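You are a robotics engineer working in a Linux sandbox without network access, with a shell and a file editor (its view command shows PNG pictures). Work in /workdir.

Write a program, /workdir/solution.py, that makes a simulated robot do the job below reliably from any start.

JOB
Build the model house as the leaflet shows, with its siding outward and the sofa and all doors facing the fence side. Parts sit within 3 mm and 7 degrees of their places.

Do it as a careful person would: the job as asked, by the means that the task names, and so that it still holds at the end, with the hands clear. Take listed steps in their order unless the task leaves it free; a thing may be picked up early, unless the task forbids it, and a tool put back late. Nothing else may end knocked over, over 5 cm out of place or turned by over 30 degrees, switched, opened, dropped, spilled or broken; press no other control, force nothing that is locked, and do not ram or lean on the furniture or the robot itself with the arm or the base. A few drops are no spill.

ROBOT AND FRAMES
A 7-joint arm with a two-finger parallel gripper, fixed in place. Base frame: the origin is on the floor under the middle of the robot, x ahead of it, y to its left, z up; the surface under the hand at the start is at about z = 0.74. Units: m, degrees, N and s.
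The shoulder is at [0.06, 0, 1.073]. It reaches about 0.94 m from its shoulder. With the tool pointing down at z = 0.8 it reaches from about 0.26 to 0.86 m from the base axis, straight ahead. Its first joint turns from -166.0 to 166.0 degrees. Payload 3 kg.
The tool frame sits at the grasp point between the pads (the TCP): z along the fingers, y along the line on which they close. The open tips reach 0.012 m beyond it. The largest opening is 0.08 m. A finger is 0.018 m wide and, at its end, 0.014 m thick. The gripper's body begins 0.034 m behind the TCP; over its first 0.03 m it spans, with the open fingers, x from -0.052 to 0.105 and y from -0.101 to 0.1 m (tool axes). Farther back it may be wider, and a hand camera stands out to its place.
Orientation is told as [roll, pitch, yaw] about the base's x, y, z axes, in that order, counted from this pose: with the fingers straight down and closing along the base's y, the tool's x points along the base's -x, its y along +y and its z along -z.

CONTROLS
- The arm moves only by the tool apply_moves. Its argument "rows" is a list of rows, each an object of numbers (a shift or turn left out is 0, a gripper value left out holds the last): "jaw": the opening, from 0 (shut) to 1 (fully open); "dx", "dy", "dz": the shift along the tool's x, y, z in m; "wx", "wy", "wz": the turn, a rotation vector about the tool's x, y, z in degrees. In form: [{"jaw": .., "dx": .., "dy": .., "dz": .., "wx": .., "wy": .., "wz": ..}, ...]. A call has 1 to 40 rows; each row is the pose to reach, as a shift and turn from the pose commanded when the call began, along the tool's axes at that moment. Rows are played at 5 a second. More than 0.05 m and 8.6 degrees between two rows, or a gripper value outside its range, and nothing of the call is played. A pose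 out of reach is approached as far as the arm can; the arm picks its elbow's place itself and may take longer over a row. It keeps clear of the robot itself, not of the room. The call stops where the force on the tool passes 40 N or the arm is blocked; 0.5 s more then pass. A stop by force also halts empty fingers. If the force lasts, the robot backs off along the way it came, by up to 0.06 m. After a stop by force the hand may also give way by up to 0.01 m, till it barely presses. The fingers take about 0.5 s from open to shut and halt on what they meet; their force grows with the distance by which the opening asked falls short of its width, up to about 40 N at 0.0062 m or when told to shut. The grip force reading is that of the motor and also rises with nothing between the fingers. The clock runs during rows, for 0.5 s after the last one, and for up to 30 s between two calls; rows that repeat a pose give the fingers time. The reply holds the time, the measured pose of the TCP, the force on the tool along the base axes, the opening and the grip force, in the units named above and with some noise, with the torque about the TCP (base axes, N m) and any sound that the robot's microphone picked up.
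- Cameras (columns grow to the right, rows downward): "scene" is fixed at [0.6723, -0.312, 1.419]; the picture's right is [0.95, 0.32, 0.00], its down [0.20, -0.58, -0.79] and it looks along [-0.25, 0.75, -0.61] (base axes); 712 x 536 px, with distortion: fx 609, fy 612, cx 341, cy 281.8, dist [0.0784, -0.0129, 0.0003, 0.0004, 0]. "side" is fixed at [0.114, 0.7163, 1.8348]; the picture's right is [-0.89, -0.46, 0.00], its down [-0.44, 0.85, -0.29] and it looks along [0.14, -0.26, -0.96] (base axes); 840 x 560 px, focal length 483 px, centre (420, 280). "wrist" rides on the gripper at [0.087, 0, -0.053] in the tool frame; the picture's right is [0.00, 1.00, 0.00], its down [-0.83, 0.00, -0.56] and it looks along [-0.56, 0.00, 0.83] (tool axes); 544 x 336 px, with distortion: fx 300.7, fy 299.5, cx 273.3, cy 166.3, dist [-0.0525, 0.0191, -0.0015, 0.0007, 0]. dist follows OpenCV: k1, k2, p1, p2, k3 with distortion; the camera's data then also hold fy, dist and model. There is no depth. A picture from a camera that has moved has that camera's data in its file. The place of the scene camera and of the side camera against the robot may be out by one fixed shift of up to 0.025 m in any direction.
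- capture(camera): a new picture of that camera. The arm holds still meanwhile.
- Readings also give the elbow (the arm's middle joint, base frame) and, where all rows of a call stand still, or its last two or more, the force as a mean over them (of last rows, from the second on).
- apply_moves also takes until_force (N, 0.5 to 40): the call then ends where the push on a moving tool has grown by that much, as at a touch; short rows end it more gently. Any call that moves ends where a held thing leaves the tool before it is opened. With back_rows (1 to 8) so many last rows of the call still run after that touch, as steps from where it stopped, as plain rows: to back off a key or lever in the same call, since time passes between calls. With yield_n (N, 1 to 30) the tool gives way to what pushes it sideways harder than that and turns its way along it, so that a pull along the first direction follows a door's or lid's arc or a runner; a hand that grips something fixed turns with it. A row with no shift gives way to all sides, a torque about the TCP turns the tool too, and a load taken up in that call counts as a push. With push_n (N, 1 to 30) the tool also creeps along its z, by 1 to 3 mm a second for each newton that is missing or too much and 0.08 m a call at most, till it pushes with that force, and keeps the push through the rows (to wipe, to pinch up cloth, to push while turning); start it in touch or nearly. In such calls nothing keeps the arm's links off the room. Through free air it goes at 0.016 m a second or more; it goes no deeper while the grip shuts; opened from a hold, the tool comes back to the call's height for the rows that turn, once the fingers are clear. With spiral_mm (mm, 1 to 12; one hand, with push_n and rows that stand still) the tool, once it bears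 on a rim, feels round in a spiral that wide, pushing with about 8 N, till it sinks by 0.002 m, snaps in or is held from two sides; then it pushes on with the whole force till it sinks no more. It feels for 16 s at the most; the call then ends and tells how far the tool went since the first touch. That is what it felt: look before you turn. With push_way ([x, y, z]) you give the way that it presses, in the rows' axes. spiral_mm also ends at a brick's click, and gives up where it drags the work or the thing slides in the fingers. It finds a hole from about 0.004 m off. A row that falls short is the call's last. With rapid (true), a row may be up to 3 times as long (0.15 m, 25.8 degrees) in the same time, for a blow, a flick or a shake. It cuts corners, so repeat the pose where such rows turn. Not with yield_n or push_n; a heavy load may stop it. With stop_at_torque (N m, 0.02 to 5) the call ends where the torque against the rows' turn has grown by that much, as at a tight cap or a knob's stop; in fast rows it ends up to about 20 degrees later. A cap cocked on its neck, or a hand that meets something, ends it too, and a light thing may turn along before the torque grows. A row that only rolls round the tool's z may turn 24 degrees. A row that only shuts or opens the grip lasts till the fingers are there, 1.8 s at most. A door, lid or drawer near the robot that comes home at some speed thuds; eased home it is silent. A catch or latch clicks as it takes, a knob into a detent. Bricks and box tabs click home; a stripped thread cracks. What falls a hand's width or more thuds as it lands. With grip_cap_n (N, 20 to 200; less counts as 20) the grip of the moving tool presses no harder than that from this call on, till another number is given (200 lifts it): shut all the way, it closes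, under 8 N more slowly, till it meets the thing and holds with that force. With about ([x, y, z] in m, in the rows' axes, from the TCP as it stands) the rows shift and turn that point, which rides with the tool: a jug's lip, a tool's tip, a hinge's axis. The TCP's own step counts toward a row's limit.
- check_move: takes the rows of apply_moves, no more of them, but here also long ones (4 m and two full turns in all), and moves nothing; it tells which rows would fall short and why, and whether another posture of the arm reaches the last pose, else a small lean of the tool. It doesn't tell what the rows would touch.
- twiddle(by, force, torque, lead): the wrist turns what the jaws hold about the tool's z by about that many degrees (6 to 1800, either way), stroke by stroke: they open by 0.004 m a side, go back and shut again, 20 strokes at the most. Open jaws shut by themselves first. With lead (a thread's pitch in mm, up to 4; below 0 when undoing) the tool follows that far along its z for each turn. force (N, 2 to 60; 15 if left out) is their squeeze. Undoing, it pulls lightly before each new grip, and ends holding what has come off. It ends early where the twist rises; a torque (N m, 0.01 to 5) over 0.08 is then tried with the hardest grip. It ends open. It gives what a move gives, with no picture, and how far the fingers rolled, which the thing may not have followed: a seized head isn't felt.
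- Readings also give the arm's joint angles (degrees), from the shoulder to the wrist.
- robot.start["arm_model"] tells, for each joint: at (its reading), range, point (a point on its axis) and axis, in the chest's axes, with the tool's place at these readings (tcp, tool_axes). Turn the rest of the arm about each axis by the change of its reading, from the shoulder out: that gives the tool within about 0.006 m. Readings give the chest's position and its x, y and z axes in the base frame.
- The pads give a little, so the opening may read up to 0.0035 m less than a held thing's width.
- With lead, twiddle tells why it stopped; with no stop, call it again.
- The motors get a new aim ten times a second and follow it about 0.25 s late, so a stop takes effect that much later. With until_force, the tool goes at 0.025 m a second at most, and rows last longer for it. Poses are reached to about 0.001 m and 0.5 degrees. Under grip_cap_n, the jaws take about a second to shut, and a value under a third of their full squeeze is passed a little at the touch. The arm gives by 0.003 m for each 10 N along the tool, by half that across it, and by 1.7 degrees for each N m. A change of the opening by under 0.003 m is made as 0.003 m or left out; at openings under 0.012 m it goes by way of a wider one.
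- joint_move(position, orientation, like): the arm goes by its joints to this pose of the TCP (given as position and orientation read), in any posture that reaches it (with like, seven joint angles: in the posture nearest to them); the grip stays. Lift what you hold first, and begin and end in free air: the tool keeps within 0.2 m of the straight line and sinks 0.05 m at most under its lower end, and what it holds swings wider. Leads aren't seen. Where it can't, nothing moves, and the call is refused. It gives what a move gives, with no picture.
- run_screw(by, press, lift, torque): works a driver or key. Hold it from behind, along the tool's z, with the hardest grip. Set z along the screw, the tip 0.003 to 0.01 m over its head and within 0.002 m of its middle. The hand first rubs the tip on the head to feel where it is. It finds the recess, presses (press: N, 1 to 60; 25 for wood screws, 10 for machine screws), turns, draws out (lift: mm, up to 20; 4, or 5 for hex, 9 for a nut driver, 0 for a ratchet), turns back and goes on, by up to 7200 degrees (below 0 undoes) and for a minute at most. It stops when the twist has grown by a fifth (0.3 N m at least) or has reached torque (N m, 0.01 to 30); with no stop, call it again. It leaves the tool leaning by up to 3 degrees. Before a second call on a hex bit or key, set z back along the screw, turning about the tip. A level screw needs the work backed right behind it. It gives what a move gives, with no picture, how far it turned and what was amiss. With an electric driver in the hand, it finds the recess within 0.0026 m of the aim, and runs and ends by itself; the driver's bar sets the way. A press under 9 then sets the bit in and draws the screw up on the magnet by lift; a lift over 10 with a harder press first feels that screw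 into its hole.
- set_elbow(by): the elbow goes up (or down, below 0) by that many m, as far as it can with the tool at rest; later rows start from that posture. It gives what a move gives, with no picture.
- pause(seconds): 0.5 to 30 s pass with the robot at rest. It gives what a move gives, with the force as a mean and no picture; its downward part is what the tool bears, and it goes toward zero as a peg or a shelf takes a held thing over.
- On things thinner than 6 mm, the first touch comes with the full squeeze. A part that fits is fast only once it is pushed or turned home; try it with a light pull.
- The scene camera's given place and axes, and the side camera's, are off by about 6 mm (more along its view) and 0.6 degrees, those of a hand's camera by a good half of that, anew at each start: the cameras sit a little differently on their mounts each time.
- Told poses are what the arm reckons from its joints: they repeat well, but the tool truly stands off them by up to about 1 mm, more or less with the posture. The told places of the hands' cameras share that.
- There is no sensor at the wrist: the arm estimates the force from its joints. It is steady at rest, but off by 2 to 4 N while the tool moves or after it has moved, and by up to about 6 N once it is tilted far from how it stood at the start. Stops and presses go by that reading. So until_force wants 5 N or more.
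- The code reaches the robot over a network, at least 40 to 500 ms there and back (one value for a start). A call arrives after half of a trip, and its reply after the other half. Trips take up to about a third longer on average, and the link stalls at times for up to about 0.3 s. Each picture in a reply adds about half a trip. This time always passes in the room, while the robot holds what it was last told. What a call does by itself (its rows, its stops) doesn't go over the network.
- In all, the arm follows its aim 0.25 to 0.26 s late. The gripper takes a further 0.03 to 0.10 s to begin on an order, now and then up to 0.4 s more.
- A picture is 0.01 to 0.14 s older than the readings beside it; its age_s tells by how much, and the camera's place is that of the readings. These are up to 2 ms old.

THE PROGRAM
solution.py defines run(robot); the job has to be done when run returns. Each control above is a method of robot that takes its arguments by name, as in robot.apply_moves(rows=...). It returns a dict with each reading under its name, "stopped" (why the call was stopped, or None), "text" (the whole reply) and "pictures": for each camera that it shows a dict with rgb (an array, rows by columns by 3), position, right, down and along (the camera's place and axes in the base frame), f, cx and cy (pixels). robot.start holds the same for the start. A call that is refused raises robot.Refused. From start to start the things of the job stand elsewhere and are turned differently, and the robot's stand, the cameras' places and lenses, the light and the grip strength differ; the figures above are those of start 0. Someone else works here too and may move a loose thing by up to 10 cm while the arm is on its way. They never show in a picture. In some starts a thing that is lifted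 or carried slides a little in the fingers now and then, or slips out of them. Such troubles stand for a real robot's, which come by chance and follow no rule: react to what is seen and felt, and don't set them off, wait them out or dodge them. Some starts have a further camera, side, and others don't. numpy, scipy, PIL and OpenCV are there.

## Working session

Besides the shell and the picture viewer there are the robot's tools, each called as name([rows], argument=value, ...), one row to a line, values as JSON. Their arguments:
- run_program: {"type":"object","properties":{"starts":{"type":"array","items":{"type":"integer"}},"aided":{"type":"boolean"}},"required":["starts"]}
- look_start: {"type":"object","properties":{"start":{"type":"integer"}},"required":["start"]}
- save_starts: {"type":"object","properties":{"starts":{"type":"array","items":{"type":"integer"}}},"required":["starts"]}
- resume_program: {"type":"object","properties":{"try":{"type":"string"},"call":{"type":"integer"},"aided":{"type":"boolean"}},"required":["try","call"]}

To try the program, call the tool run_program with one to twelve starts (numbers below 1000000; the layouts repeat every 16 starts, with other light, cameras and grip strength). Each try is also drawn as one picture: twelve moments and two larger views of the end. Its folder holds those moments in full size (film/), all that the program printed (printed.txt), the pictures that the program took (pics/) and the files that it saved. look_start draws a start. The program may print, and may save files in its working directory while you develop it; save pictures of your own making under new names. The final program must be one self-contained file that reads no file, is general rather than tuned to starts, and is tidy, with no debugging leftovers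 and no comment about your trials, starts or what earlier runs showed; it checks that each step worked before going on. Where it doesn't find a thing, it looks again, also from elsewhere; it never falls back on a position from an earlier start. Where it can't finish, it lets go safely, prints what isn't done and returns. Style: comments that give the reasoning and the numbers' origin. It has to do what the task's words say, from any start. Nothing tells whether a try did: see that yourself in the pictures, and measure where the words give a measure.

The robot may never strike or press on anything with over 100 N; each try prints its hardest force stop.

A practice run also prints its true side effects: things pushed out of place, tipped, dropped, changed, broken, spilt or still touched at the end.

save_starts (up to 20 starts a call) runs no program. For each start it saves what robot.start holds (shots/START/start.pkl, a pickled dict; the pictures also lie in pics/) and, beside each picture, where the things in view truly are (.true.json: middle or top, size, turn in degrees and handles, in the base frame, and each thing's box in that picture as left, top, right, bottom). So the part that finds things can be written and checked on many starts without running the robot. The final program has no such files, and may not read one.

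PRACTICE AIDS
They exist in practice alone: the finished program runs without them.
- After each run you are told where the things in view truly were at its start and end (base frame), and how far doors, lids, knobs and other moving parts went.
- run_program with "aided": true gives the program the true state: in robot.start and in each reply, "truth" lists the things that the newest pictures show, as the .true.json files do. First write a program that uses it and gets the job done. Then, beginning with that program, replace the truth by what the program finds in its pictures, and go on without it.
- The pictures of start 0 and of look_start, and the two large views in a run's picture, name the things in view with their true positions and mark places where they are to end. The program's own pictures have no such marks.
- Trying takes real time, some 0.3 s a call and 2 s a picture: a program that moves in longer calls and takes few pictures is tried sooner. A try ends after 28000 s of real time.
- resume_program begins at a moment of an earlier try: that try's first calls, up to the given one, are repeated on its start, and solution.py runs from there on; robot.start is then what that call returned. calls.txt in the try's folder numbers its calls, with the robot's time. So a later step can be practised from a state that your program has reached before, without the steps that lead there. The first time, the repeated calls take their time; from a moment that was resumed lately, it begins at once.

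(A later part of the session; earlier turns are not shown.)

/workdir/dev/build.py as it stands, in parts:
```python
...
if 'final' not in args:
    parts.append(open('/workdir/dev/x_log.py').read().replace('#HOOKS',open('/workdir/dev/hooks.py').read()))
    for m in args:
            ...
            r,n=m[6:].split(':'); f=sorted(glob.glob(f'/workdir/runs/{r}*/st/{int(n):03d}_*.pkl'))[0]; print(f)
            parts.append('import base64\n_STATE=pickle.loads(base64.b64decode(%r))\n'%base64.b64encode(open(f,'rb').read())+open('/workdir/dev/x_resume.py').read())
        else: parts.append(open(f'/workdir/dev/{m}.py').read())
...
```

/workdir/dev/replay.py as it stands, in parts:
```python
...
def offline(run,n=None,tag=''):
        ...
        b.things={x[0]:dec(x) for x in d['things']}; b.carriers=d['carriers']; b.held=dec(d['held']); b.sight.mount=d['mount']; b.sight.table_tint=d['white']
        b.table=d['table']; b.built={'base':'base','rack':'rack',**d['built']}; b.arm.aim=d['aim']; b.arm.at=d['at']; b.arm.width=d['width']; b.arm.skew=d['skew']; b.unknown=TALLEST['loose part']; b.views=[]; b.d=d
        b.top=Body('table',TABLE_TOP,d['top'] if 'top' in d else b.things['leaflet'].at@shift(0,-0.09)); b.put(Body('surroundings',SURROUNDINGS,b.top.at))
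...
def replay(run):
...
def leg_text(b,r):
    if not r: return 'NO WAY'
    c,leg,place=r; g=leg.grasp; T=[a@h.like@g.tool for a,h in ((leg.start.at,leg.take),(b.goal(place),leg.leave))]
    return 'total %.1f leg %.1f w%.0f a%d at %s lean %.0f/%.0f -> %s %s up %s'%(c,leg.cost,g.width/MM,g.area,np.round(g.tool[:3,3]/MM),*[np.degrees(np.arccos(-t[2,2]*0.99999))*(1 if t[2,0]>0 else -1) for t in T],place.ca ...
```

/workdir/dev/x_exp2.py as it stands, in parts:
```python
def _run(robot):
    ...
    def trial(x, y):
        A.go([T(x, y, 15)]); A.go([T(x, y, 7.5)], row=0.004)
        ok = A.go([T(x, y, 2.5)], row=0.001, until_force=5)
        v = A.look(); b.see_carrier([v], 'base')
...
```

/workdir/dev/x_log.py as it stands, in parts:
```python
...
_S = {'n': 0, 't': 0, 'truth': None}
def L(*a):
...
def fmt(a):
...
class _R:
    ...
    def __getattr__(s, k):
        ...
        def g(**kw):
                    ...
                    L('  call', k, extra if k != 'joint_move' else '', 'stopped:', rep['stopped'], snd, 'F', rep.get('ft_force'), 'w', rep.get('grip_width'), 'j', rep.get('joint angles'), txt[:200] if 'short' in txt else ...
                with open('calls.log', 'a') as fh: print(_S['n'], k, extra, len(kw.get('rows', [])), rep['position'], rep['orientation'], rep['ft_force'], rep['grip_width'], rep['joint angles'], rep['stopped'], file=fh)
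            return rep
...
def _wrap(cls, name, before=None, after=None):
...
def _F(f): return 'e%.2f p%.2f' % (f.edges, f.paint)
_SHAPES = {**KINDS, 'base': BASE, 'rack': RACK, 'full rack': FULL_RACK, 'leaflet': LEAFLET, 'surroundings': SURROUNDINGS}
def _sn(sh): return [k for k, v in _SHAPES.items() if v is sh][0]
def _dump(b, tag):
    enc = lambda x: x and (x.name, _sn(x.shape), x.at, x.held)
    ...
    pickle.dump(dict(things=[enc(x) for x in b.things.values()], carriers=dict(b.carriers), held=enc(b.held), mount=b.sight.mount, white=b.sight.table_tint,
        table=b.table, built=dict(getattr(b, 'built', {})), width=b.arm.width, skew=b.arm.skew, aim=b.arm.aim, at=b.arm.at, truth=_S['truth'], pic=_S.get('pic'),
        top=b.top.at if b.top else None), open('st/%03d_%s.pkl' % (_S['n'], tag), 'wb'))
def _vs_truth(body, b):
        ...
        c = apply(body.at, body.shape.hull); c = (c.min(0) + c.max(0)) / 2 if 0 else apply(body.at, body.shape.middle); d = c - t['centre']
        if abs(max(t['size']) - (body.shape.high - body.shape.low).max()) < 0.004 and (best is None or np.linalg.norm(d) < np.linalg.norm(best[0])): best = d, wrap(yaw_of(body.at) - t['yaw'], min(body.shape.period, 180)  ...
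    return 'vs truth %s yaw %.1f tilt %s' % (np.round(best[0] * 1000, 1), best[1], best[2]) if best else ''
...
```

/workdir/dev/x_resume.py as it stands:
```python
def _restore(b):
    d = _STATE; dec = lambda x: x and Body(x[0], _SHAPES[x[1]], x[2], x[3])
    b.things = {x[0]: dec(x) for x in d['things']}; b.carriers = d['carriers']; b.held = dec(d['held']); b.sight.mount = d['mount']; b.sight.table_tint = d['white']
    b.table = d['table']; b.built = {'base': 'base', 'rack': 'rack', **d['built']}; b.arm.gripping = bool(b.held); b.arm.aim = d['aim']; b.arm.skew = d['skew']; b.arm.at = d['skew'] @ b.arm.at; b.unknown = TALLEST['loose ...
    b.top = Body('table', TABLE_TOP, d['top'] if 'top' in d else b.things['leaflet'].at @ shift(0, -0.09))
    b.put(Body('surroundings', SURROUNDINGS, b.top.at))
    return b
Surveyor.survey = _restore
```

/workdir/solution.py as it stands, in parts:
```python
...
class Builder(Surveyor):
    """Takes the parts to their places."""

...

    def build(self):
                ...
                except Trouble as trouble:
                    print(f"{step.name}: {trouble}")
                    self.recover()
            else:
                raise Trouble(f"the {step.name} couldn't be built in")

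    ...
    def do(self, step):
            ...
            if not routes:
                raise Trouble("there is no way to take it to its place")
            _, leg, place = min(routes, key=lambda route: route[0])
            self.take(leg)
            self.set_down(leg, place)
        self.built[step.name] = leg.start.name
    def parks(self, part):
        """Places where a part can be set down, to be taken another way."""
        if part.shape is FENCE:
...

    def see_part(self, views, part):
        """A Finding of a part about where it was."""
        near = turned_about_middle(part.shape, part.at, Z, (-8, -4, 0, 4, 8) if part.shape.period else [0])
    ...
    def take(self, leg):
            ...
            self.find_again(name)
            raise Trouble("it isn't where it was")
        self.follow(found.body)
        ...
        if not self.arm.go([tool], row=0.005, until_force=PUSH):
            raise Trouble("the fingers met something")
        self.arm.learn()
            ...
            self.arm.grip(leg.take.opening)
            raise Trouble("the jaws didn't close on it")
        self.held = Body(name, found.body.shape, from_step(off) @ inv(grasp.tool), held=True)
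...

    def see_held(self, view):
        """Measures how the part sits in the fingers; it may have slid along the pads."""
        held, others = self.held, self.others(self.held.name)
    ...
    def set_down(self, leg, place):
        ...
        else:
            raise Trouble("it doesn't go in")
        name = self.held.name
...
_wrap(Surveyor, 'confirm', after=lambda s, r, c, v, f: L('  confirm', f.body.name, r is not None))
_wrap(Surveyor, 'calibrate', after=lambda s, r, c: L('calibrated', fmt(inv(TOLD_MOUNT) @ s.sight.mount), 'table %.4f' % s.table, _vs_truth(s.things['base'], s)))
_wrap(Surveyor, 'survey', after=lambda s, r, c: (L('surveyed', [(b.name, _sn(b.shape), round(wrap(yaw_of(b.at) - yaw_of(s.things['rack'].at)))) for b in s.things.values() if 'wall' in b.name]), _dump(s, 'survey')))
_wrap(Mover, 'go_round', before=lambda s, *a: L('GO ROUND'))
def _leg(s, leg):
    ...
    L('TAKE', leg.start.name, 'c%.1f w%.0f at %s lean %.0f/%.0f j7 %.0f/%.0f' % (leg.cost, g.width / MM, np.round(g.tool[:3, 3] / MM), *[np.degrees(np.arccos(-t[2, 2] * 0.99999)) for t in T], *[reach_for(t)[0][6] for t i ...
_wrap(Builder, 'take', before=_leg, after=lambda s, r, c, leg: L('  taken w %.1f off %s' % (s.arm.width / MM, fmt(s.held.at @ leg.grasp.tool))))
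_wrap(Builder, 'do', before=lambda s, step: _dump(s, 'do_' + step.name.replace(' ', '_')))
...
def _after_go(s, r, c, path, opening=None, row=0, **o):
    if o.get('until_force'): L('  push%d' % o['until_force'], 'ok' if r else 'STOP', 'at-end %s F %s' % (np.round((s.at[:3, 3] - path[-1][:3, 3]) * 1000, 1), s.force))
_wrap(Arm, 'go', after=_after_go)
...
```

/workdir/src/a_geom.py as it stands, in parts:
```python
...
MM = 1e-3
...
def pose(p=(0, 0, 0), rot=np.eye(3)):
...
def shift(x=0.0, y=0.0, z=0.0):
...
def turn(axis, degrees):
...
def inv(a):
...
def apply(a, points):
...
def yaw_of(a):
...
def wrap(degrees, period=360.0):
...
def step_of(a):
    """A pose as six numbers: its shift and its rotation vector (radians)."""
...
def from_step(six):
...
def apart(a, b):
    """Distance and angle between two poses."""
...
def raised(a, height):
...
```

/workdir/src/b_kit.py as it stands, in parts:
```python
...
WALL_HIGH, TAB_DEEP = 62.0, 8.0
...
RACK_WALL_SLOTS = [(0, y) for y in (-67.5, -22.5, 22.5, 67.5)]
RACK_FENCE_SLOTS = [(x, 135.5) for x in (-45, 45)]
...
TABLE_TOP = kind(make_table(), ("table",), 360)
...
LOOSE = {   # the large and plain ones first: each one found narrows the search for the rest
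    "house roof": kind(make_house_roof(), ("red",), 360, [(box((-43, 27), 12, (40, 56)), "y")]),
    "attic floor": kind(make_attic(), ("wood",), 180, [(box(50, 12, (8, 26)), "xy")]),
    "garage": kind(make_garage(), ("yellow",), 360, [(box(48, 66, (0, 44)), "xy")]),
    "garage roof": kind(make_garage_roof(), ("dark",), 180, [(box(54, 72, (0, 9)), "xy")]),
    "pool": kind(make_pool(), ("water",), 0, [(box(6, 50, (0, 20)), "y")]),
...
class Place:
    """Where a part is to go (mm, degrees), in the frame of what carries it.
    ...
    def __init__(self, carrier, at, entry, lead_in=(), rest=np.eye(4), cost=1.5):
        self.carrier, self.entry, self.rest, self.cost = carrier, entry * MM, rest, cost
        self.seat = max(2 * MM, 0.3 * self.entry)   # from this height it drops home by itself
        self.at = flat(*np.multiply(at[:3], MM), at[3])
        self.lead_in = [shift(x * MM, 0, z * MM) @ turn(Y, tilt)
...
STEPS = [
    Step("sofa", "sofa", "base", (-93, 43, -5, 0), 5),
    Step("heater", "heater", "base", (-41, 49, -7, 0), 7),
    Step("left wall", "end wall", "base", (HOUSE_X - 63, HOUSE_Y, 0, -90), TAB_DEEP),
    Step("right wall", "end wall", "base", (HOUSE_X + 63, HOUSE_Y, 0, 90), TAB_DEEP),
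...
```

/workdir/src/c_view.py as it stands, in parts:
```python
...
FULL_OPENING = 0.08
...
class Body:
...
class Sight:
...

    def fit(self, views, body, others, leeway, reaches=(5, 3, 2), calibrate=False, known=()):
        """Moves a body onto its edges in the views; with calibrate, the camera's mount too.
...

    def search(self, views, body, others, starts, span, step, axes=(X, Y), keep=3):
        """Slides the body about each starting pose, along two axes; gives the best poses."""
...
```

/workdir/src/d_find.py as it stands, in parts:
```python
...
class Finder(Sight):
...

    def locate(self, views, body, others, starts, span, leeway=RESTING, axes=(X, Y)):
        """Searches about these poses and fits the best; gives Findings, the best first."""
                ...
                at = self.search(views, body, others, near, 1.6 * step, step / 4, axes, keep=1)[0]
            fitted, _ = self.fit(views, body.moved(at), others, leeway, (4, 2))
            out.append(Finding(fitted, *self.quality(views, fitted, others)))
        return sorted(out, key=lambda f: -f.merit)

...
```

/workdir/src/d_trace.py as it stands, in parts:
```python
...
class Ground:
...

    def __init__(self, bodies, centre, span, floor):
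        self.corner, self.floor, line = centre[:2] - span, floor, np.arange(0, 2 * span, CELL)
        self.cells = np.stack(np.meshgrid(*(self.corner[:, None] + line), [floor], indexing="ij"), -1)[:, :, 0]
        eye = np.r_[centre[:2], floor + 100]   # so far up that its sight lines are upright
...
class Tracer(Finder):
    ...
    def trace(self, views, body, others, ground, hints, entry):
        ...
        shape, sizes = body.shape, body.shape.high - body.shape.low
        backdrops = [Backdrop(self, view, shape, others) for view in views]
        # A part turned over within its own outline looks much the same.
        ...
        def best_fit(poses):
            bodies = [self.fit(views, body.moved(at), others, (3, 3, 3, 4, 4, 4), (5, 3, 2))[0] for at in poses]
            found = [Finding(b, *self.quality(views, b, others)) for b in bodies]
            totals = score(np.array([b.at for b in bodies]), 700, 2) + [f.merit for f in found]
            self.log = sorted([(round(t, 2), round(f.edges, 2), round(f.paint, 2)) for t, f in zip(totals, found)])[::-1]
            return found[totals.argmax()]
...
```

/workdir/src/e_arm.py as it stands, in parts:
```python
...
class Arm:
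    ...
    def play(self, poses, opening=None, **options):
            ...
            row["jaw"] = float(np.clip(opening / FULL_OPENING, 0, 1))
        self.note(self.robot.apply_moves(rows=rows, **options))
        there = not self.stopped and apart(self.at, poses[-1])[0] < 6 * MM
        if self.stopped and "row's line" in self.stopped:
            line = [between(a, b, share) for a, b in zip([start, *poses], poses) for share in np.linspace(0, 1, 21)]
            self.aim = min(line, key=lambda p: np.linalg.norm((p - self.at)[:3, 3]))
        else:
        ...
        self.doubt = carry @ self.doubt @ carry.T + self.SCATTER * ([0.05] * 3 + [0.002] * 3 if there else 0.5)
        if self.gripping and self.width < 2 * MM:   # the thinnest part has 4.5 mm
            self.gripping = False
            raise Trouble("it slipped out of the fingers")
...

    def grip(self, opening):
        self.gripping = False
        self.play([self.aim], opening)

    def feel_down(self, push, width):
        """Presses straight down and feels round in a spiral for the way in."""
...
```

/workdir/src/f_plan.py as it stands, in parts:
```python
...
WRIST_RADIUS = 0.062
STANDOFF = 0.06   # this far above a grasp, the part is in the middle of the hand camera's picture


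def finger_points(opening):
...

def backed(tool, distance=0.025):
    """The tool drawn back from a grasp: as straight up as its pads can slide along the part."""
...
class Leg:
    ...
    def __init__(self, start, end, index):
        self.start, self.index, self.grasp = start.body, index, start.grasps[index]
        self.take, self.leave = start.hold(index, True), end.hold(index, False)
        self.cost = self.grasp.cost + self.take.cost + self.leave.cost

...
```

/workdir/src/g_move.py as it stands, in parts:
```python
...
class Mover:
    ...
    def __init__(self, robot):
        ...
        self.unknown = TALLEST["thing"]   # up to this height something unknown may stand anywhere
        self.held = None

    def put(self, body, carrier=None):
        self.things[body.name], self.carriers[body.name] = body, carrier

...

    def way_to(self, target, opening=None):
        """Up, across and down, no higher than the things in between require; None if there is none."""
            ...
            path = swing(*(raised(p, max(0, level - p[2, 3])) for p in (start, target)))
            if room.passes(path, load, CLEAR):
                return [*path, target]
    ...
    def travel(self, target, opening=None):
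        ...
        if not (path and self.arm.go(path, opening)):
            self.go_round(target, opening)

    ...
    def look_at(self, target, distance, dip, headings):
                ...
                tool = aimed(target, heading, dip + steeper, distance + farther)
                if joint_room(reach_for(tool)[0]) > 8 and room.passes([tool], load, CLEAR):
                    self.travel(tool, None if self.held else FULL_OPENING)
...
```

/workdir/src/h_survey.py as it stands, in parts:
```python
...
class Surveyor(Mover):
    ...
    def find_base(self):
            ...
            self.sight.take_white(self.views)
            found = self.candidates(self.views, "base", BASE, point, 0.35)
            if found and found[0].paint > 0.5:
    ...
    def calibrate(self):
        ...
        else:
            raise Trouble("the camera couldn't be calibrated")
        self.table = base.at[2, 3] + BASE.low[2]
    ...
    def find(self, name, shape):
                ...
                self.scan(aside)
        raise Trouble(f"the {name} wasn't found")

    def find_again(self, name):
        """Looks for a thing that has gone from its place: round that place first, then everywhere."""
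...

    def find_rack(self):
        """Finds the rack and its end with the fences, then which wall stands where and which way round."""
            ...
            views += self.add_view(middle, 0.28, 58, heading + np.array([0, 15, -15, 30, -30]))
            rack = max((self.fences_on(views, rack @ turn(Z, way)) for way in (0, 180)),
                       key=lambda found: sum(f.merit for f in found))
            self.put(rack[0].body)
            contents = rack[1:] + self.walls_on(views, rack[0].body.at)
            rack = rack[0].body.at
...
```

```bash
cd /workdir && PYTHONPATH=. python - <<'E'
from dev.ed import *
# tracer: the ground knows the table, the fit does not
sub('src/d_trace.py','''        self.corner, self.floor, line = centre[:2] - span, floor, np.arange(0, 2 * span, CELL)
''','''        self.bodies, self.floor = bodies, floor
        self.corner, line = centre[:2] - span, np.arange(0, 2 * span, CELL)
''')
sub('src/d_trace.py','Backdrop(self, view, shape, others) for','Backdrop(self, view, shape, ground.bodies) for')
sub('src/c_view.py','''    def search(self''','''    def shows(self, views, body, others):
        """Whether enough of a body would be in the pictures to judge it by."""
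        return sum(len(self.outline(view, body, others)[0]) for view in views) > 40

    def search(self''')
cut('src/h_survey.py','    def find_again(self','    def find_rack','')
# arm
sub('src/e_arm.py','''        self.note(self.robot.apply_moves(rows=rows, **options))
''','''        try:
            self.note(self.robot.apply_moves(rows=rows, **options))
        except self.robot.Refused as refusal:
            raise Trouble(f"a move was refused ({refusal})") from refusal
''')
sub('src/e_arm.py','''        if self.gripping and self.width < 2 * MM:   # the thinnest part has 4.5 mm
''','''        if self.gripping and (self.width < 2 * MM or "left the tool" in (self.stopped or "")):
''')
sub('src/e_arm.py','''    def grip(self, opening):
        self.gripping = False
        self.play([self.aim], opening)
''','''    def grip(self, opening, **options):
        self.gripping = False
        self.play([self.aim], opening, **options)
''')
# mover
sub('src/g_move.py','''        self.held = None

''','''        self.held = None
        self.lost = {}   # parts that aren't where they were, at their last known poses

''')
sub('src/g_move.py','''    def way_to(self''','''    def margin(self):
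        """A lost part may lie on top of anything."""
        return TALLEST["loose part"] if self.lost else CLEAR

    def way_to(self''')
sub('src/g_move.py','room.passes(path, load, CLEAR)','room.passes(path, load, self.margin())')
sub('src/g_move.py','room.passes([tool], load, CLEAR)','room.passes([tool], load, self.margin())')
sub('src/f_plan.py','''        self.take, self.leave = start.hold(index, True), end.hold(index, False)
        self.cost = self.grasp.cost + self.take.cost + self.leave.cost''','''        self.take = start.hold(index, True)
        self.cost = self.grasp.cost + self.take.cost + end.hold(index, False).cost''')
E
cat > src/h_track.py <<'E'
# ---------------------------------------------------------------- keeping track

# Leeways for a fit, in mm along and degrees about the axes of the base frame or, in hand, of the tool.
LEVEL = (3, 3, 0.5, 0.1, 0.1, 1)
PLAY = (0.5, 0.5, 0.1, 0.1, 0.1, 0.4)
IN_RACK = (2, 2, 0.3, 0.7, 0.7, 1)
IN_HAND = (0.7, 0.15, 0.3, 0.3, 0.8, 0.3)
SLIPPED = (2, 0.15, 2, 0.3, 2, 0.3)
SEATED = (1, 1, 1.5, 1, 1, 2)
MOVED = 0.13   # the job says by up to 10 cm


class Tracker(Surveyor):
    """Measures the things again as the work goes on, and finds those that have strayed."""

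    def __init__(self, robot):
        super().__init__(robot)
        self.used = {"base": "base", "rack": "rack"}   # the thing that each step has chosen, by name

    def spot(self, place):
        """The level frame of a Place."""
        return (self.things[self.used[place.carrier]] if place.carrier else self.top).at @ place.at

    def goal(self, place):
        return self.spot(place) @ place.rest

    def sits(self, part, place):
        """Within the job's 3 mm and 7 degrees, and with no corner left up on a rim (5 mm at least)."""
        goal, shape = self.goal(place), part.shape
        off = misplacement(shape, part.at, goal)
        moves = (apply(off, [shape.middle, *shape.hull]) - [shape.middle, *shape.hull]) @ goal[:3, :3].T
        return np.linalg.norm(moves[0]) < 3 * MM and apart(off, np.eye(4))[1] < 7 and np.abs(moves[:, 2]).max() < 3 * MM

    def stand_under(self, name):
        return self.stand_under(self.carriers[name]) if self.carriers[name] else name

    def lose(self, name):
        self.lost[name] = self.things.pop(name)

    def look_round(self, point, distance, dip):
        return [view for aside in (-80, 0, 80, 160)
                for view in self.add_view(point, distance, dip, bearing(point) + aside + np.array([0, 25, -25]))]

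    def see_stand(self, views, name):
        """Measures the base or the rack anew. Where it has been moved, the hand goes to look for it."""
        old, others = self.standing(self.things[name]), self.others(name)
        body, _ = self.sight.fit(views, old, others, LEVEL)
        if not self.sight.shows(views, old, others) or self.sight.judge(views, body, others).merit > LIKELY:
            return self.follow(body)
        views = self.look_round(apply(old.at, old.shape.middle), 0.42, 72)
        others = [b for b in others if b.held or self.stand_under(b.name) != name]
        starts = turned_about_middle(old.shape, old.at, Z, range(-60, 61, 3))
        self.follow(self.standing(self.sight.locate(views, old, others, starts, MOVED)[0].body))
        body, _ = self.sight.fit(views, self.things[name], self.others(name), LEVEL)
        if self.sight.judge(views, body, self.others(name)).merit < LIKELY:
            self.follow(old)
            raise Trouble(f"the {name} wasn't found")
        self.follow(body)

    def see_carrier(self, views, name):
        """Measures what stands on the table under the named thing, then that thing itself."""
        self.see_stand(views, self.stand_under(name))
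        if self.carriers[name]:
            self.follow(self.sight.fit(views, self.things[name], self.others(name), PLAY, (3, 2))[0])

    def see_part(self, views, name):
        """A Finding of a part about where it was."""
        part = self.things[name]
        if self.carriers[name]:
            return self.sight.locate(views, part, self.others(name), [part.at], 5 * MM, IN_RACK)[0]
        near = turned_about_middle(part.shape, part.at, Z, (-8, -4, 0, 4, 8) if part.shape.period else [0])
        return self.sight.locate(views, part, self.others(name), near, 8 * MM)[0]

    def see_held(self, view):
        """Measures how the part sits in the fingers; it may have slid along the pads."""
        held, others = self.held, self.others(self.held.name)
        stayed = self.sight.judge([view], self.sight.fit([view], held, others, IN_HAND, (4, 2))[0], others)
        starts = [turn(Y, a) @ held.at for a in np.arange(-12, 13, 3)]
        slid = self.sight.locate([view], held, others, starts, 14 * MM, SLIPPED, (X, Z))[0]
        moved = np.linalg.norm(apply(slid.body.at, held.shape.hull) - apply(held.at, held.shape.hull), axis=1).max()
        self.held = slid.body if moved > 3 * MM and slid.merit > stayed.merit + 0.15 else stayed.body
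        return stayed, slid

    def seen_at(self, views, name, place):
        """Whether the pictures show a part sitting in its place."""
        others = self.others(name)
        found = self.sight.judge(views, self.sight.fit(views, self.things[name], others, SEATED)[0], others)
        self.found = found
        return found.merit > 0.9 * LIKELY and self.sits(found.body, place)

    def find_again(self, name, home):
        """Looks for a lost part: round where it was last, then all over the table."""
        old = self.lost[name]

        def trace(views, centre, span, hints):
            ground = Ground([*self.others(), self.top], centre, span, self.table)
            hints = [*hints, *(self.goal(place) for place in [home] + [slot for slot, _ in self.slots])]
            return self.sight.trace(views, old, self.others(), ground, hints, max(home.entry, TAB_DEEP * MM))

        for aside in (None, 0, 30):
            self.views, centre, span = [], np.r_[apply(old.at, old.shape.middle)[:2], self.table + 0.03], 0.2
            if aside is None:
                self.look_round(centre, 0.33, 68)
            else:
                self.scan(aside)
                self.look_round(self.things["base"].at[:3, 3], 0.36, 68)
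                centre, span = self.top.at[:3, 3], 0.7
            views = list(self.views)
            for stand in ("base", "rack"):
                self.see_stand(views, stand)
            found = trace(views, centre, span, [old.at])
            middle = apply(found.body.at, old.shape.middle)
            views = self.look_round(middle, 0.17 + old.shape.radius, 58) if found.merit > 0.5 * LIKELY else []
            found = trace(views, middle, old.shape.radius + 0.03, [found.body.at]) if views else found
            if views and found.merit > LIKELY:
                del self.lost[name]
                return self.put(self.settled(found.body))
        raise Trouble(f"the {name} wasn't found")

    def settled(self, part):
        """A part that seems to lie level on the table, the base or the rack is taken to do so exactly."""
        up, middle = part.at[2, :3], pose(apply(part.at, part.shape.middle))
        side = np.sign(up) * (np.abs(up) > np.cos(np.radians(3)))
        if not side.any():
            return part
        level = middle @ from_step(np.r_[0, 0, 0, np.cross(part.at[:3, :3] @ side, Z)]) @ inv(middle) @ part.at
        floors = [self.table, self.things["base"].at[2, 3], self.things["rack"].at[2, 3]]
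        gap = min(apply(level, part.shape.hull)[:, 2].min() - floors, key=abs)
        return part.moved(raised(level, -gap)) if abs(gap) < 2 * MM else part
E
cat > src/i_build.py <<'E'
# ---------------------------------------------------------------- building

# N. A touch is the least that the force reading tells; much more turns a wall in the fingers.
TOUCH, PUSH = 5, 10
SOFT_GRIP, FULL_GRIP = 20, 200
EASY = 5   # the cost of a carry that no detour could better by much


class Builder(Tracker):
    """Takes the parts to their places."""

    def __init__(self, robot):
        super().__init__(robot)
        self.done = []
        self.leg = None          # the carry that is under way
        self.just_found = None   # a part that was seen from all sides a moment ago

    def build(self):
        for step in STEPS:
            self.insist(step)
        for _ in range(2):
            faults = self.inspect()
            for step in faults:
                self.done.remove(step)
                self.lose(self.used[step.name])
                self.insist(step)
            if not faults:
                break

    def insist(self, step):
        for _ in range(8):
            try:
                self.recover(step)
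                self.do(step)
                return self.done.append(step)
            except Trouble as trouble:
                print(f"{step.name}: {trouble}")
        raise Trouble(f"the {step.name} couldn't be built in")

    def inspect(self):
        """The steps whose parts don't sit as they should, seen from all sides."""
        views = self.look_round(self.things["base"].at[:3, 3] + 0.03 * Z, 0.33, 55)
        self.see_stand(views, "base")
        names = [self.used[step.name] for step in STEPS]
        return [step for step, name in zip(STEPS, names)
                if self.sight.shows(views, self.things[name], self.others(name))
                and not self.seen_at(views, name, step.place)]

    def recover(self, step):
        """Gets back to empty fingers and a known pose for every part."""
        if self.held and self.arm.gripping:
            self.put_aside()
        if self.held:
            self.lost[self.held.name], self.held = self.held.moved(self.arm.at @ self.held.at, False), None
        for name in list(self.lost):
            self.find_again(name, step.place)
            self.just_found = name

    def do(self, step):
        names = [b.name for b in self.things.values() if b.shape is step.shape and b.name not in self.used.values()]
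        for _ in range(6):
            parts = [self.things[name] for name in ([self.used[step.name]] if step.name in self.used else names)]
            if self.sits(parts[0], step.place):
                return self.put(parts[0].moved(self.goal(step.place)), self.used[step.place.carrier])
            routes = [route for route in (self.route(part, step.place) for part in parts) if route]
            if not routes:
                raise Trouble("there is no way to take it to its place")
            _, self.leg, place = min(routes, key=lambda route: route[0])
            self.used[step.name] = self.leg.start.name
            self.take(self.leg)
            self.set_down(place)
        raise Trouble("it doesn't get nearer to its place")

    def free_spots(self, room, count=3):
        """The roomiest spots of the table within easy reach, well apart (mm, in its frame)."""
        spots = np.array([(x, y, 0) for x in range(-500, 501, 25) for y in range(-270, 151, 25)], float)
        points = apply(self.top.at, spots * MM)
        reach = np.linalg.norm((points - SHOULDER)[:, :2], axis=1)
        merit = np.array([room.gap(point[None], 0.15) for point in points]) - 0.25 * np.abs(reach - 0.5)
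        for _ in range(count):
            best = spots[merit.argmax()]
            merit[np.linalg.norm(spots - best, axis=1) < 120] = -np.inf
            yield best

    def parks(self, part):
        """Places where a part can be set down, to be taken another way."""
        long = (part.shape.high - part.shape.low)[0]
        out = [slot for slot, room in self.slots if part.shape not in LOOSE.values() and long <= room
               and all(apart(self.goal(slot), body.at)[0] > 0.02 for body in self.things.values())]
        for spot, (rest, cost) in itertools.product(self.free_spots(self.room(part.name, -1)), rests_of(part.shape)):
            upright = rest[2, 2] > 0.999
            yaws = range(0, max(part.shape.period, 1) if upright else 360, 45)
            out += [Place(None, (*spot, yaw), 0, rest=rest, cost=cost) for yaw in yaws]
        return out

    def route(self, part, home):
        """The cheapest way home as (cost, first Leg, the Place where that ends), or None."""
        room = self.room(part.name)
        stands = [Stand(part, room), Stand(part.moved(self.goal(home)), room)]
        leg = stands[0].carry_to(stands[1])
        if leg and leg.cost < EASY:
            return leg.cost, leg, home
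        parks = self.parks(part)
        stands += [Stand(part.moved(self.goal(place)), room) for place in parks]
        way = cheapest_way(stands, np.array([0, 0] + [place.cost for place in parks]))
        return way and (*way[:2], [None, home, *parks][way[2]])

    def hold_at(self, place):
        """The Hold with which the part in the fingers can be left at a Place, or None."""
        return Stand(self.held.moved(self.goal(place), False), self.room()).hold(self.leg.index, False)

    def put_aside(self):
        holds = [(self.hold_at(place), place) for place in self.parks(self.held)]
        holds = [(hold.cost + place.cost, place) for hold, place in holds if hold]
        if not holds:
            raise Trouble("there is no place to put it down")
        self.set_down(min(holds, key=lambda pair: pair[0])[1])

    def take(self, leg):
        name, grasp = leg.start.name, leg.grasp
        grip = leg.take.like @ grasp.tool
        self.travel(raised(backed(leg.start.at @ grip), STANDOFF - BACK), leg.take.opening)
        found = self.see_part([self.arm.look()], name)
        if found.merit > LIKELY:
            self.follow(found.body)
        elif name != self.just_found:
            self.lose(name)
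            raise Trouble("it isn't where it was")
        self.just_found, tool = None, self.things[name].at @ grip
        self.arm.go([raised(backed(tool), 0.75 * STANDOFF - BACK)])
        if self.arm.go([backed(tool), tool], row=0.005, until_force=PUSH):
            self.arm.learn()
        elif apart(self.arm.at, tool)[0] < 2 * MM:   # the fingertips have come down beside a flat part
            self.arm.go([raised(self.arm.at, 1 * MM)])
        else:
            self.give_up(name, leg.take.opening, "the fingers met something")
        # Closing centres the part between the pads and squares it; along the pads it stays put.
        off = step_of(inv(self.arm.at) @ tool) * [1, 0, 1, 0, 1, 0]
        # Pads that wedge a part against what it stands on press hard, so the full squeeze comes in the air.
        self.arm.grip(0, grip_cap_n=SOFT_GRIP)
        if not -4.5 * MM < self.arm.width - grasp.width < 1.5 * MM:
            self.give_up(name, leg.take.opening, "the jaws didn't close on it")
        self.held = Body(name, self.things.pop(name).shape, from_step(off) @ inv(grasp.tool), held=True)
        self.arm.gripping, start = True, self.arm.aim
        self.arm.play([raised(start, h * MM) for h in (1, 3, 6)])
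        self.arm.play([raised(start, h * MM) for h in (10, 18, 30, 45)], 0,
                      grip_cap_n=FULL_GRIP if grasp.area > 40 else SOFT_GRIP)

    def let_go(self, opening):
        self.arm.grip(opening)
        out = backed(self.arm.aim)
        self.arm.play([between(self.arm.aim, out, share) for share in (0.12, 0.32, 0.6, 1)]
                      + [raised(out, share * (STANDOFF - BACK)) for share in (0.6, 1)])

    def give_up(self, name, opening, reason):
        self.lose(name)
        self.let_go(opening)
        raise Trouble(reason)

    def set_down(self, place):
        def tool_for(offset):
            return self.spot(place) @ offset @ place.rest @ hold.like @ inv(self.held.at)

        def miss():
            return (self.arm.at @ self.held.at @ inv(hold.like) - self.goal(place))[:3, 3]

        def height():
            return miss()[2]

        def look():
            view = self.arm.look()
            self.see_held(view)
            if place.carrier:
                self.see_carrier([view], self.used[place.carrier])

        hold = None
        for _ in range(8):
            if not hold or np.linalg.norm(miss()[:2]) > 0.025 or height() > place.lead_in[0][2, 3] + 0.045:
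                hold = self.hold_at(place)
                if not hold:
                    raise Trouble("the hand has no room at its place")
                self.travel(raised(tool_for(place.lead_in[0]), 0.02))
                look()
                continue
            if height() > place.entry + 5 * MM:
                self.arm.go([tool_for(place.lead_in[0])], row=0.012)
                if not self.arm.go([tool_for(p) for p in place.lead_in[1:]], row=3 * MM, until_force=TOUCH):
                    look()
                    continue
                self.arm.learn()
            else:
                self.arm.go([tool_for(shift(z=place.entry + 8 * MM))], row=4 * MM)
                self.arm.go([tool_for(shift(z=place.entry + 3 * MM))], row=3 * MM)
            self.arm.go([tool_for(shift(z=-2.5 * MM))], row=1.2 * MM, until_force=TOUCH)
            if height() > place.seat:
                look()
            if height() > max(place.seat, place.entry - 1.5 * MM) and np.linalg.norm(miss()[:2]) < 1.2 * MM:
                self.arm.feel_down(PUSH, 3 * MM)
                look()
            if place.seat < height() < place.entry - 1.5 * MM:
                self.arm.go([raised(self.arm.aim, -height() - 2.5 * MM)], row=1.2 * MM, until_force=PUSH)
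            if height() < place.seat:
                return self.leave(place, hold)
        raise Trouble("it doesn't go in")

    def leave(self, place, hold):
        name, carrier = self.held.name, self.used.get(place.carrier)
        self.put(self.held.moved(self.goal(place) @ hold.like, False), carrier)
        self.held = None
        self.let_go(hold.opening)
        views = [self.arm.look()]
        if carrier:
            self.see_carrier(views, carrier)
        if not self.seen_at(views, name, place):
            self.lose(name)
            raise Trouble("it doesn't seem to sit right")

    def finish(self):
        """Leaves nothing in the fingers and the hand well clear."""
        try:
            if self.held and self.arm.gripping:
                self.put_aside()
        except Trouble:
            if self.held and self.arm.gripping:
                self.arm.gripping = False
                self.arm.go([raised(self.arm.aim, self.table - self.arm.aim[2, 3])], row=4 * MM, until_force=TOUCH)
                self.let_go(min(self.arm.width + 6 * MM, FULL_OPENING))
        self.arm.go([raised(self.arm.aim, max(0, self.table + 0.25 - self.arm.aim[2, 3]))])


def run(robot):
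    builder = Builder(robot)
    try:
        builder.survey()
        builder.build()
    except Trouble as trouble:
        print(f"Stopped: {trouble}. Not done:", ", ".join(step.name for step in STEPS if step not in builder.done))
    builder.finish()
E
PYTHONPATH=. python - <<'E'
from dev.ed import *
sub('src/f_plan.py','''STANDOFF = 0.06   # this far above a grasp, the part is in the middle of the hand camera's picture
''','''STANDOFF = 0.06   # this far above a grasp, the part is in the middle of the hand camera's picture
BACK = 0.025      # and this far back from it, the pads are off the part
''')
sub('src/f_plan.py','def backed(tool, distance=0.025)','def backed(tool, distance=BACK)')
sub('src/b_kit.py','''        self.seat = max(2 * MM, 0.3 * self.entry)   # from this height it drops home by itself
''','''        self.seat = max(2 * MM, 0.3 * self.entry) if entry else 5 * MM   # from here it drops home by itself
''')
sub('src/d_find.py','''    def locate(self''','''    def judge(self, views, body, others):
        return Finding(body, *self.quality(views, body, others))

    def locate(self''')
sub('src/d_find.py','''            fitted, _ = self.fit(views, body.moved(at), others, leeway, (4, 2))
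            out.append(Finding(fitted, *self.quality(views, fitted, others)))
''','''            out.append(self.judge(views, self.fit(views, body.moved(at), others, leeway, (4, 2))[0], others))
''')
sub('src/d_trace.py','[Finding(b, *self.quality(views, b, others)) for b in bodies]','[self.judge(views, b, others) for b in bodies]')
sub('src/d_trace.py','sorted([(round(t, 2), round(f.edges, 2), round(f.paint, 2)) for t, f in zip(totals, found)])[::-1]',"sorted(['%.2f e%.2f p%.2f' % (t, f.edges, f.paint) for t, f in zip(totals, found)])[::-1][:4]")
E
cat > dev/hooks.py <<'E'
_wrap(Surveyor, 'candidates', after=lambda s, r, c, v, name, *a: L('cand', name, [_F(f) for f in r]))
_wrap(Surveyor, 'confirm', after=lambda s, r, c, v, f: L('  confirm', f.body.name, r is not None))
_wrap(Surveyor, 'calibrate', after=lambda s, r, c: L('calibrated', fmt(inv(TOLD_MOUNT) @ s.sight.mount), 'table %.4f' % s.table, _vs_truth(s.things['base'], s)))
_wrap(Surveyor, 'survey', after=lambda s, r, c: (L('surveyed', [(_sn(b.shape), round(wrap(yaw_of(b.at) - yaw_of(s.things['rack'].at)))) for b in s.things.values() if 'wall' in b.name]), _dump(s, 'survey')))
_wrap(Mover, 'go_round', before=lambda s, *a: L('GO ROUND'))
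def _lean(t): return np.degrees(np.arccos(-t[2, 2] * 0.99999)) * (1 if t[2, 0] > 0 else -1)
def _leg(s, leg):
    g = leg.grasp; t = leg.start.at @ leg.take.like @ g.tool
    L('TAKE', leg.start.name, 'c%.1f w%.0f a%d at %s lean %.0f j7 %.0f up %s' % (leg.cost, g.width / MM, g.area, np.round(g.tool[:3, 3] / MM), _lean(t), reach_for(t)[0][6], np.round(leg.start.at[2, :3], 2)))
_wrap(Builder, 'take', before=_leg, after=lambda s, r, c, leg: L('  taken w %.1f off %s' % (s.arm.width / MM, fmt(s.held.at @ leg.grasp.tool))))
def _sd(s, place):
    h = s.hold_at(place)
    if h and place.carrier in (None, 'rack') or h and abs(_lean(s.goal(place) @ h.like @ s.leg.grasp.tool)) > 5: L('  TO', place.carrier, np.round(place.at[:2, 3] / MM), 'up', np.round(place.rest[2, :3], 2), 'lean %.0f' % _lean(s.goal(place) @ h.like @ s.leg.grasp.tool))
_wrap(Builder, 'set_down', before=_sd)
_wrap(Builder, 'do', before=lambda s, step: _dump(s, 'do_' + step.name.replace(' ', '_')))
_wrap(Tracker, 'see_part', after=lambda s, r, c, v, n: (L('  see_part', _F(r), fmt(inv(s.things[n].at) @ r.body.at), _vs_truth(r.body, s)), _dump(s, 'part')))
_wrap(Tracker, 'see_stand', before=lambda s, v, n: (s.things[n], _S['n']), after=lambda s, r, c, v, n: L('  see_stand' if c[1] == _S['n'] else '  STAND SOUGHT', n, _F(s.sight.judge(v, s.things[n], s.others(n))), fmt(inv(c[0].at) @ s.things[n].at)))
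_wrap(Tracker, 'seen_at', after=lambda s, r, c, v, n, p: (L('  PLACED' if r else '  NOT PLACED', n, _F(s.found), fmt(inv(s.things[n].at) @ s.found.body.at), _vs_truth(s.found.body, s)), len(v) == 1 and _dump(s, 'placed')))
def _after_go(s, r, c, path, opening=None, row=0, **o):
    if o.get('until_force'): L('  push%d' % o['until_force'], 'ok' if r else 'STOP', 'at-end %s F %s' % (np.round((s.at[:3, 3] - path[-1][:3, 3]) * 1000, 1), s.force))
_wrap(Arm, 'go', after=_after_go)
_wrap(Tracker, 'see_held', before=lambda s, v: s.held, after=lambda s, r, c, v: (L('  see_held', _F(r[0]), fmt(r[0].body.at @ inv(c.at)), '| slid', _F(r[1]), fmt(r[1].body.at @ inv(c.at)), 'SLID' if s.held is r[1].body else '', _vs_truth(s.held.moved(s.arm.at @ s.held.at), s)), _dump(s, 'held')))
_wrap(Arm, 'feel_down', before=lambda s, *a: s.at, after=lambda s, r, c, *a: L('  SPIRAL', np.round((s.at - c)[:3, 3] * 1000, 1), fmt(inv(c) @ s.at)))
_wrap(Surveyor, 'fences_on', after=lambda s, r, c, *a: L('  fences_on', [_F(f) for f in r]))
_wrap(Surveyor, 'walls_on', after=lambda s, r, c, *a: L('  walls_on', [_F(f) for f in r]))
_wrap(Arm, 'look', after=lambda s, r, c: setattr(r, 'n', _S['n']))
def _traced(sight, r, c, views, body, others, ground, hints, entry):
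    b = _S['b']; L('  trace', body.name, sight.log, np.round(apply(r.body.at, body.shape.middle), 3), 'up', np.round(r.body.at[2, :3], 2), _vs_truth(r.body, b))
    _dump(b, 'trace', views=[(v.n, v.opening) for v in views], old=(body.name, _sn(body.shape), body.at), corner=ground.corner, span=len(ground.low) * CELL / 2, hints=hints, entry=entry, result=r.body.at)
_wrap(Tracer, 'trace', after=_traced)
_wrap(Builder, '__init__', after=lambda s, r, c, robot: _S.update(b=s))
_wrap(Builder, 'finish', after=lambda s, r, c: (L('DONE', len(s.done)), _dump(s, 'end')))
_print = print
def print(*a, **k):
    if 'file' not in k: L('PRINT', *a)
    _print(*a, **k)
E
PYTHONPATH=. python - <<'E'
from dev.ed import *
sub('dev/x_log.py','def _dump(b, tag):','def _dump(b, tag, **more):')
sub('dev/x_log.py',"built=dict(getattr(b, 'built', {})),","built=dict(b.used), done=[x.name for x in b.done], lost=[enc(x) for x in b.lost.values()], slots=[l for _, l in getattr(b, 'slots', [])], **more,")
sub('dev/x_log.py',"rep['grip_width'], rep['joint angles'], rep['stopped'], file=fh","rep['grip_width'], rep['gripper_force'], rep['joint angles'], rep['stopped'], file=fh")
sub('dev/x_log.py',"""        if abs(max(t['size']) - (body.shape.high - body.shape.low).max()) < 0.004 and""","""        if _sn(body.shape).split()[-1] in t['name'] and""")
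sub('dev/replay.py',"b.built={'base':'base','rack':'rack',**d['built']}","b.used=b.built={'base':'base','rack':'rack',**d['built']}")
sub('dev/replay.py',"((leg.start.at,leg.take),(b.goal(place),leg.leave))","((leg.start.at,leg.take),(b.goal(place),Stand(leg.start.moved(b.goal(place)),b.room(leg.start.name)).hold(leg.index,False)))")
open('dev/x_resume.py','w').write('''def _restore(b):
    d = _STATE; dec = lambda x: x and Body(x[0], _SHAPES[x[1]], x[2], x[3])
    b.things = {x[0]: dec(x) for x in d['things']}; b.carriers = d['carriers']; b.held = dec(d['held']); b.sight.mount = d['mount']; b.sight.table_tint = d['white']
    b.table = d['table']; b.used = dict(d['built']); b.arm.gripping = bool(b.held); b.arm.aim = d['aim']; b.arm.skew = d['skew']; b.arm.at = d['skew'] @ b.arm.at; b.unknown = TALLEST['loose part']; b.views = []
    b.top = Body('table', TABLE_TOP, d['top']); b.lost = {x[0]: dec(x) for x in d['lost']}; b.done = [s for s in STEPS if s.name in d['done']]
    b.slots = [(Place('rack', (*s, 0, y), 8), l) for (s, y), l in zip(itertools.product(RACK_FENCE_SLOTS + RACK_WALL_SLOTS, (0, 180)), d['slots'])]
    if 'old' in d: b.lost[d['old'][0]] = Body(d['old'][0], _SHAPES[d['old'][1]], d['result'])
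    return b
Surveyor.survey = _restore
_insist = Builder.insist
Builder.insist = lambda s, step: step in s.done or _insist(s, step)
''')
E
python dev/build.py
```

```text
(no output)
```

run_program(starts=[0,3,5,6], aided=true)

```text
start 0: the program ran to its end; ended at 647 s after 315 calls; force stops 0; side effects: none; picture: runs/018_start0/film.png
truly, at the start (base frame, m): garden base middle [0.279, 0.522, 0.75], turned -49.0 degrees; end wall middle [-0.067, 0.662, 0.789], turned -48.0 degrees; end wall middle [-0.033, 0.692, 0.789], turned -48.0 degrees; window wall middle [0.0, 0.722, 0.785], turned -48.0 degrees; door wall middle [-0.1, 0.632, 0.785], turned -48.0 degrees; fence panel middle [0.021, 0.801, 0.768], turned -48.0 degrees; fence panel middle [0.081, 0.734, 0.768], turned -48.0 degrees; model sofa middle [0.013, 0.53, 0.753], turned -120.0 degrees; model water heater middle [0.213, 0.342, 0.763], turned 147.0 degrees; attic floor middle [0.787, 0.31, 0.753], turned -36.0 degrees; house roof middle [0.48, 0.347, 0.768], turned -44.0 degrees; chimney middle [0.367, 0.302, 0.761], turned 49.0 degrees; model garage middle [0.623, 0.244, 0.762], turned -53.0 degrees; garage roof middle [0.625, 0.429, 0.748], turned -157.0 degrees; model pool middle [0.163, 0.398, 0.75], turned 86.0 degrees; model doghouse middle [0.423, 0.262, 0.755], turned -95.0 degrees
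truly, at the end (base frame, m): garden base middle [0.279, 0.521, 0.75], turned -49.0 degrees; end wall middle [0.216, 0.649, 0.791], turned -140.0 degrees; end wall middle [0.298, 0.553, 0.791], turned 40.0 degrees; window wall middle [0.291, 0.63, 0.787], turned 131.0 degrees; door wall middle [0.222, 0.572, 0.787], turned -49.0 degrees; fence panel middle [0.132, 0.557, 0.77], turned 131.0 degrees; fence panel middle [0.193, 0.485, 0.77], turned -50.0 degrees; model sofa middle [0.251, 0.619, 0.768], turned -49.0 degrees; model water heater middle [0.289, 0.584, 0.776], turned 151.0 degrees; attic floor middle [0.257, 0.601, 0.835], turned 130.0 degrees; house roof middle [0.256, 0.601, 0.858], turned -50.0 degrees; chimney middle [0.29, 0.561, 0.877], turned 40.0 degrees; model garage middle [0.339, 0.52, 0.777], turned -49.0 degrees; garage roof middle [0.339, 0.52, 0.8], turned -50.0 degrees; model pool middle [0.399, 0.461, 0.765], turned 126.0 degrees; model doghouse middle [0.325, 0.397, 0.77], turned -49.0 degrees
garage roof: the fingers met something

start 3: the program ran to its end; ended at 704 s after 382 calls; force stops 0; side effects: none; picture: runs/018_start3/film.png
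truly, at the start (base frame, m): garden base middle [0.333, 0.487, 0.75], turned -46.0 degrees; end wall middle [0.084, 0.72, 0.789], turned -54.0 degrees; end wall middle [0.12, 0.747, 0.789], turned -54.0 degrees; window wall middle [0.157, 0.773, 0.785], turned -54.0 degrees; door wall middle [0.048, 0.693, 0.785], turned -54.0 degrees; fence panel middle [0.185, 0.85, 0.768], turned -54.0 degrees; fence panel middle [0.238, 0.777, 0.768], turned -54.0 degrees; model sofa middle [0.134, 0.42, 0.753], turned -65.0 degrees; model water heater middle [0.046, 0.474, 0.763], turned -138.0 degrees; attic floor middle [0.783, 0.393, 0.753], turned 134.0 degrees; house roof middle [0.534, 0.311, 0.768], turned -119.0 degrees; chimney middle [0.426, 0.097, 0.761], turned 148.0 degrees; model garage middle [0.692, 0.155, 0.762], turned 58.0 degrees; garage roof middle [0.41, 0.168, 0.748], turned -46.0 degrees; model pool middle [0.221, 0.336, 0.75], turned -104.0 degrees; model doghouse middle [0.65, 0.266, 0.755], turned 94.0 degrees
truly, at the end (base frame, m): garden base middle [0.333, 0.487, 0.75], turned -46.0 degrees; end wall middle [0.261, 0.61, 0.791], turned -136.0 degrees; end wall middle [0.349, 0.52, 0.791], turned 44.0 degrees; window wall middle [0.338, 0.596, 0.787], turned 134.0 degrees; door wall middle [0.273, 0.534, 0.787], turned -46.0 degrees; fence panel middle [0.185, 0.513, 0.77], turned 134.0 degrees; fence panel middle [0.25, 0.446, 0.77], turned -46.0 degrees; model sofa middle [0.299, 0.584, 0.768], turned -46.0 degrees; model water heater middle [0.339, 0.55, 0.776], turned -149.0 degrees; attic floor middle [0.305, 0.565, 0.835], turned 134.0 degrees; house roof middle [0.305, 0.565, 0.858], turned -45.0 degrees; chimney middle [0.341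, 0.528, 0.877], turned 134.0 degrees; model garage middle [0.393, 0.49, 0.777], turned -46.0 degrees; garage roof middle [0.393, 0.49, 0.8], turned 134.0 degrees; model pool middle [0.457, 0.434, 0.765], turned -56.0 degrees; model doghouse middle [0.387, 0.367, 0.77], turned -46.0 degrees
doghouse: it doesn't go in
doghouse: it doesn't go in

start 5: the program ran to its end; ended at 645 s after 296 calls; force stops 0; side effects: none; picture: runs/018_start5/film.png
truly, at the start (base frame, m): garden base middle [0.557, -0.172, 0.75], turned -136.0 degrees; end wall middle [0.687, 0.163, 0.789], turned -114.0 degrees; end wall middle [0.728, 0.144, 0.789], turned -114.0 degrees; window wall middle [0.769, 0.125, 0.785], turned -114.0 degrees; door wall middle [0.646, 0.181, 0.785], turned -114.0 degrees; fence panel middle [0.849, 0.138, 0.768], turned -114.0 degrees; fence panel middle [0.812, 0.056, 0.768], turned -114.0 degrees; model sofa middle [0.483, -0.006, 0.753], turned 113.0 degrees; model water heater middle [0.268, -0.157, 0.763], turned -69.0 degrees; attic floor middle [0.362, -0.528, 0.753], turned -95.0 degrees; house roof middle [0.268, -0.332, 0.768], turned -128.0 degrees; chimney middle [0.212, -0.169, 0.761], turned 28.0 degrees; model garage middle [0.153, -0.277, 0.762], turned 146.0 degrees; garage roof middle [0.054, -0.38, 0.748], turned -89.0 degrees; model pool middle [0.514, 0.079, 0.75], turned 105.0 degrees; model doghouse middle [0.131, -0.473, 0.755], turned 68.0 degrees
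truly, at the end (base frame, m): garden base middle [0.555, -0.172, 0.75], turned -136.0 degrees; end wall middle [0.679, -0.102, 0.791], turned 133.0 degrees; end wall middle [0.587, -0.189, 0.791], turned -47.0 degrees; window wall middle [0.665, -0.178, 0.787], turned 43.0 degrees; door wall middle [0.602, -0.113, 0.787], turned -137.0 degrees; fence panel middle [0.583, -0.024, 0.77], turned 44.0 degrees; fence panel middle [0.515, -0.089, 0.77], turned -136.0 degrees; model sofa middle [0.653, -0.139, 0.768], turned -136.0 degrees; model water heater middle [0.618, -0.179, 0.776], turned -27.0 degrees; attic floor middle [0.633, -0.145, 0.835], turned 44.0 degrees; house roof middle [0.633, -0.145, 0.858], turned -137.0 degrees; chimney middle [0.595, -0.18, 0.877], turned 133.0 degrees; model garage middle [0.557, -0.232, 0.777], turned -136.0 degrees; garage roof middle [0.557, -0.232, 0.8], turned 44.0 degrees; model pool middle [0.501, -0.296, 0.765], turned 122.0 degrees; model doghouse middle [0.434, -0.224, 0.77], turned -136.0 degrees

start 6: the program ran to its end; ended at 944 s after 460 calls; force stops 0; side effects: none; picture: runs/018_start6/film.png
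truly, at the start (base frame, m): garden base middle [0.56, 0.282, 0.75], turned 89.0 degrees; end wall middle [0.43, 0.623, 0.789], turned -90.0 degrees; end wall middle [0.475, 0.623, 0.789], turned -90.0 degrees; window wall middle [0.52, 0.623, 0.785], turned -90.0 degrees; door wall middle [0.385, 0.623, 0.785], turned -90.0 degrees; fence panel middle [0.588, 0.669, 0.768], turned -90.0 degrees; fence panel middle [0.588, 0.579, 0.768], turned -90.0 degrees; model sofa middle [0.33, 0.476, 0.753], turned -145.0 degrees; model water heater middle [0.377, 0.317, 0.763], turned 32.0 degrees; attic floor middle [0.612, 0.014, 0.753], turned -79.0 degrees; house roof middle [0.453, 0.022, 0.768], turned -3.0 degrees; chimney middle [0.341, 0.124, 0.761], turned -30.0 degrees; model garage middle [0.575, -0.203, 0.762], turned -51.0 degrees; garage roof middle [0.398, -0.199, 0.748], turned -172.0 degrees; model pool middle [0.351, 0.236, 0.75], turned 12.0 degrees; model doghouse middle [0.735, -0.177, 0.755], turned 125.0 degrees
truly, at the end (base frame, m): garden base middle [0.56, 0.281, 0.75], turned 89.0 degrees; end wall middle [0.522, 0.144, 0.791], turned -1.0 degrees; end wall middle [0.525, 0.27, 0.791], turned 179.0 degrees; window wall middle [0.479, 0.208, 0.787], turned -91.0 degrees; door wall middle [0.569, 0.206, 0.787], turned 89.0 degrees; fence panel middle [0.646, 0.157, 0.77], turned -91.0 degrees; fence panel middle [0.648, 0.251, 0.77], turned 89.0 degrees; model sofa middle [0.515, 0.19, 0.768], turned 89.0 degrees; model water heater middle [0.51, 0.241, 0.776], turned 35.0 degrees; attic floor middle [0.524, 0.207, 0.835], turned -91.0 degrees; house roof middle [0.523, 0.208, 0.858], turned 89.0 degrees; chimney middle [0.524, 0.26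, 0.877], turned -91.0 degrees; model garage middle [0.517, 0.323, 0.777], turned 88.0 degrees; garage roof middle [0.516, 0.323, 0.8], turned -92.0 degrees; model pool middle [0.511, 0.407, 0.765], turned -93.0 degrees; model doghouse middle [0.609, 0.404, 0.77], turned 89.0 degrees
doghouse: it doesn't go in
doghouse: it doesn't go in
left fence: it doesn't go in
```

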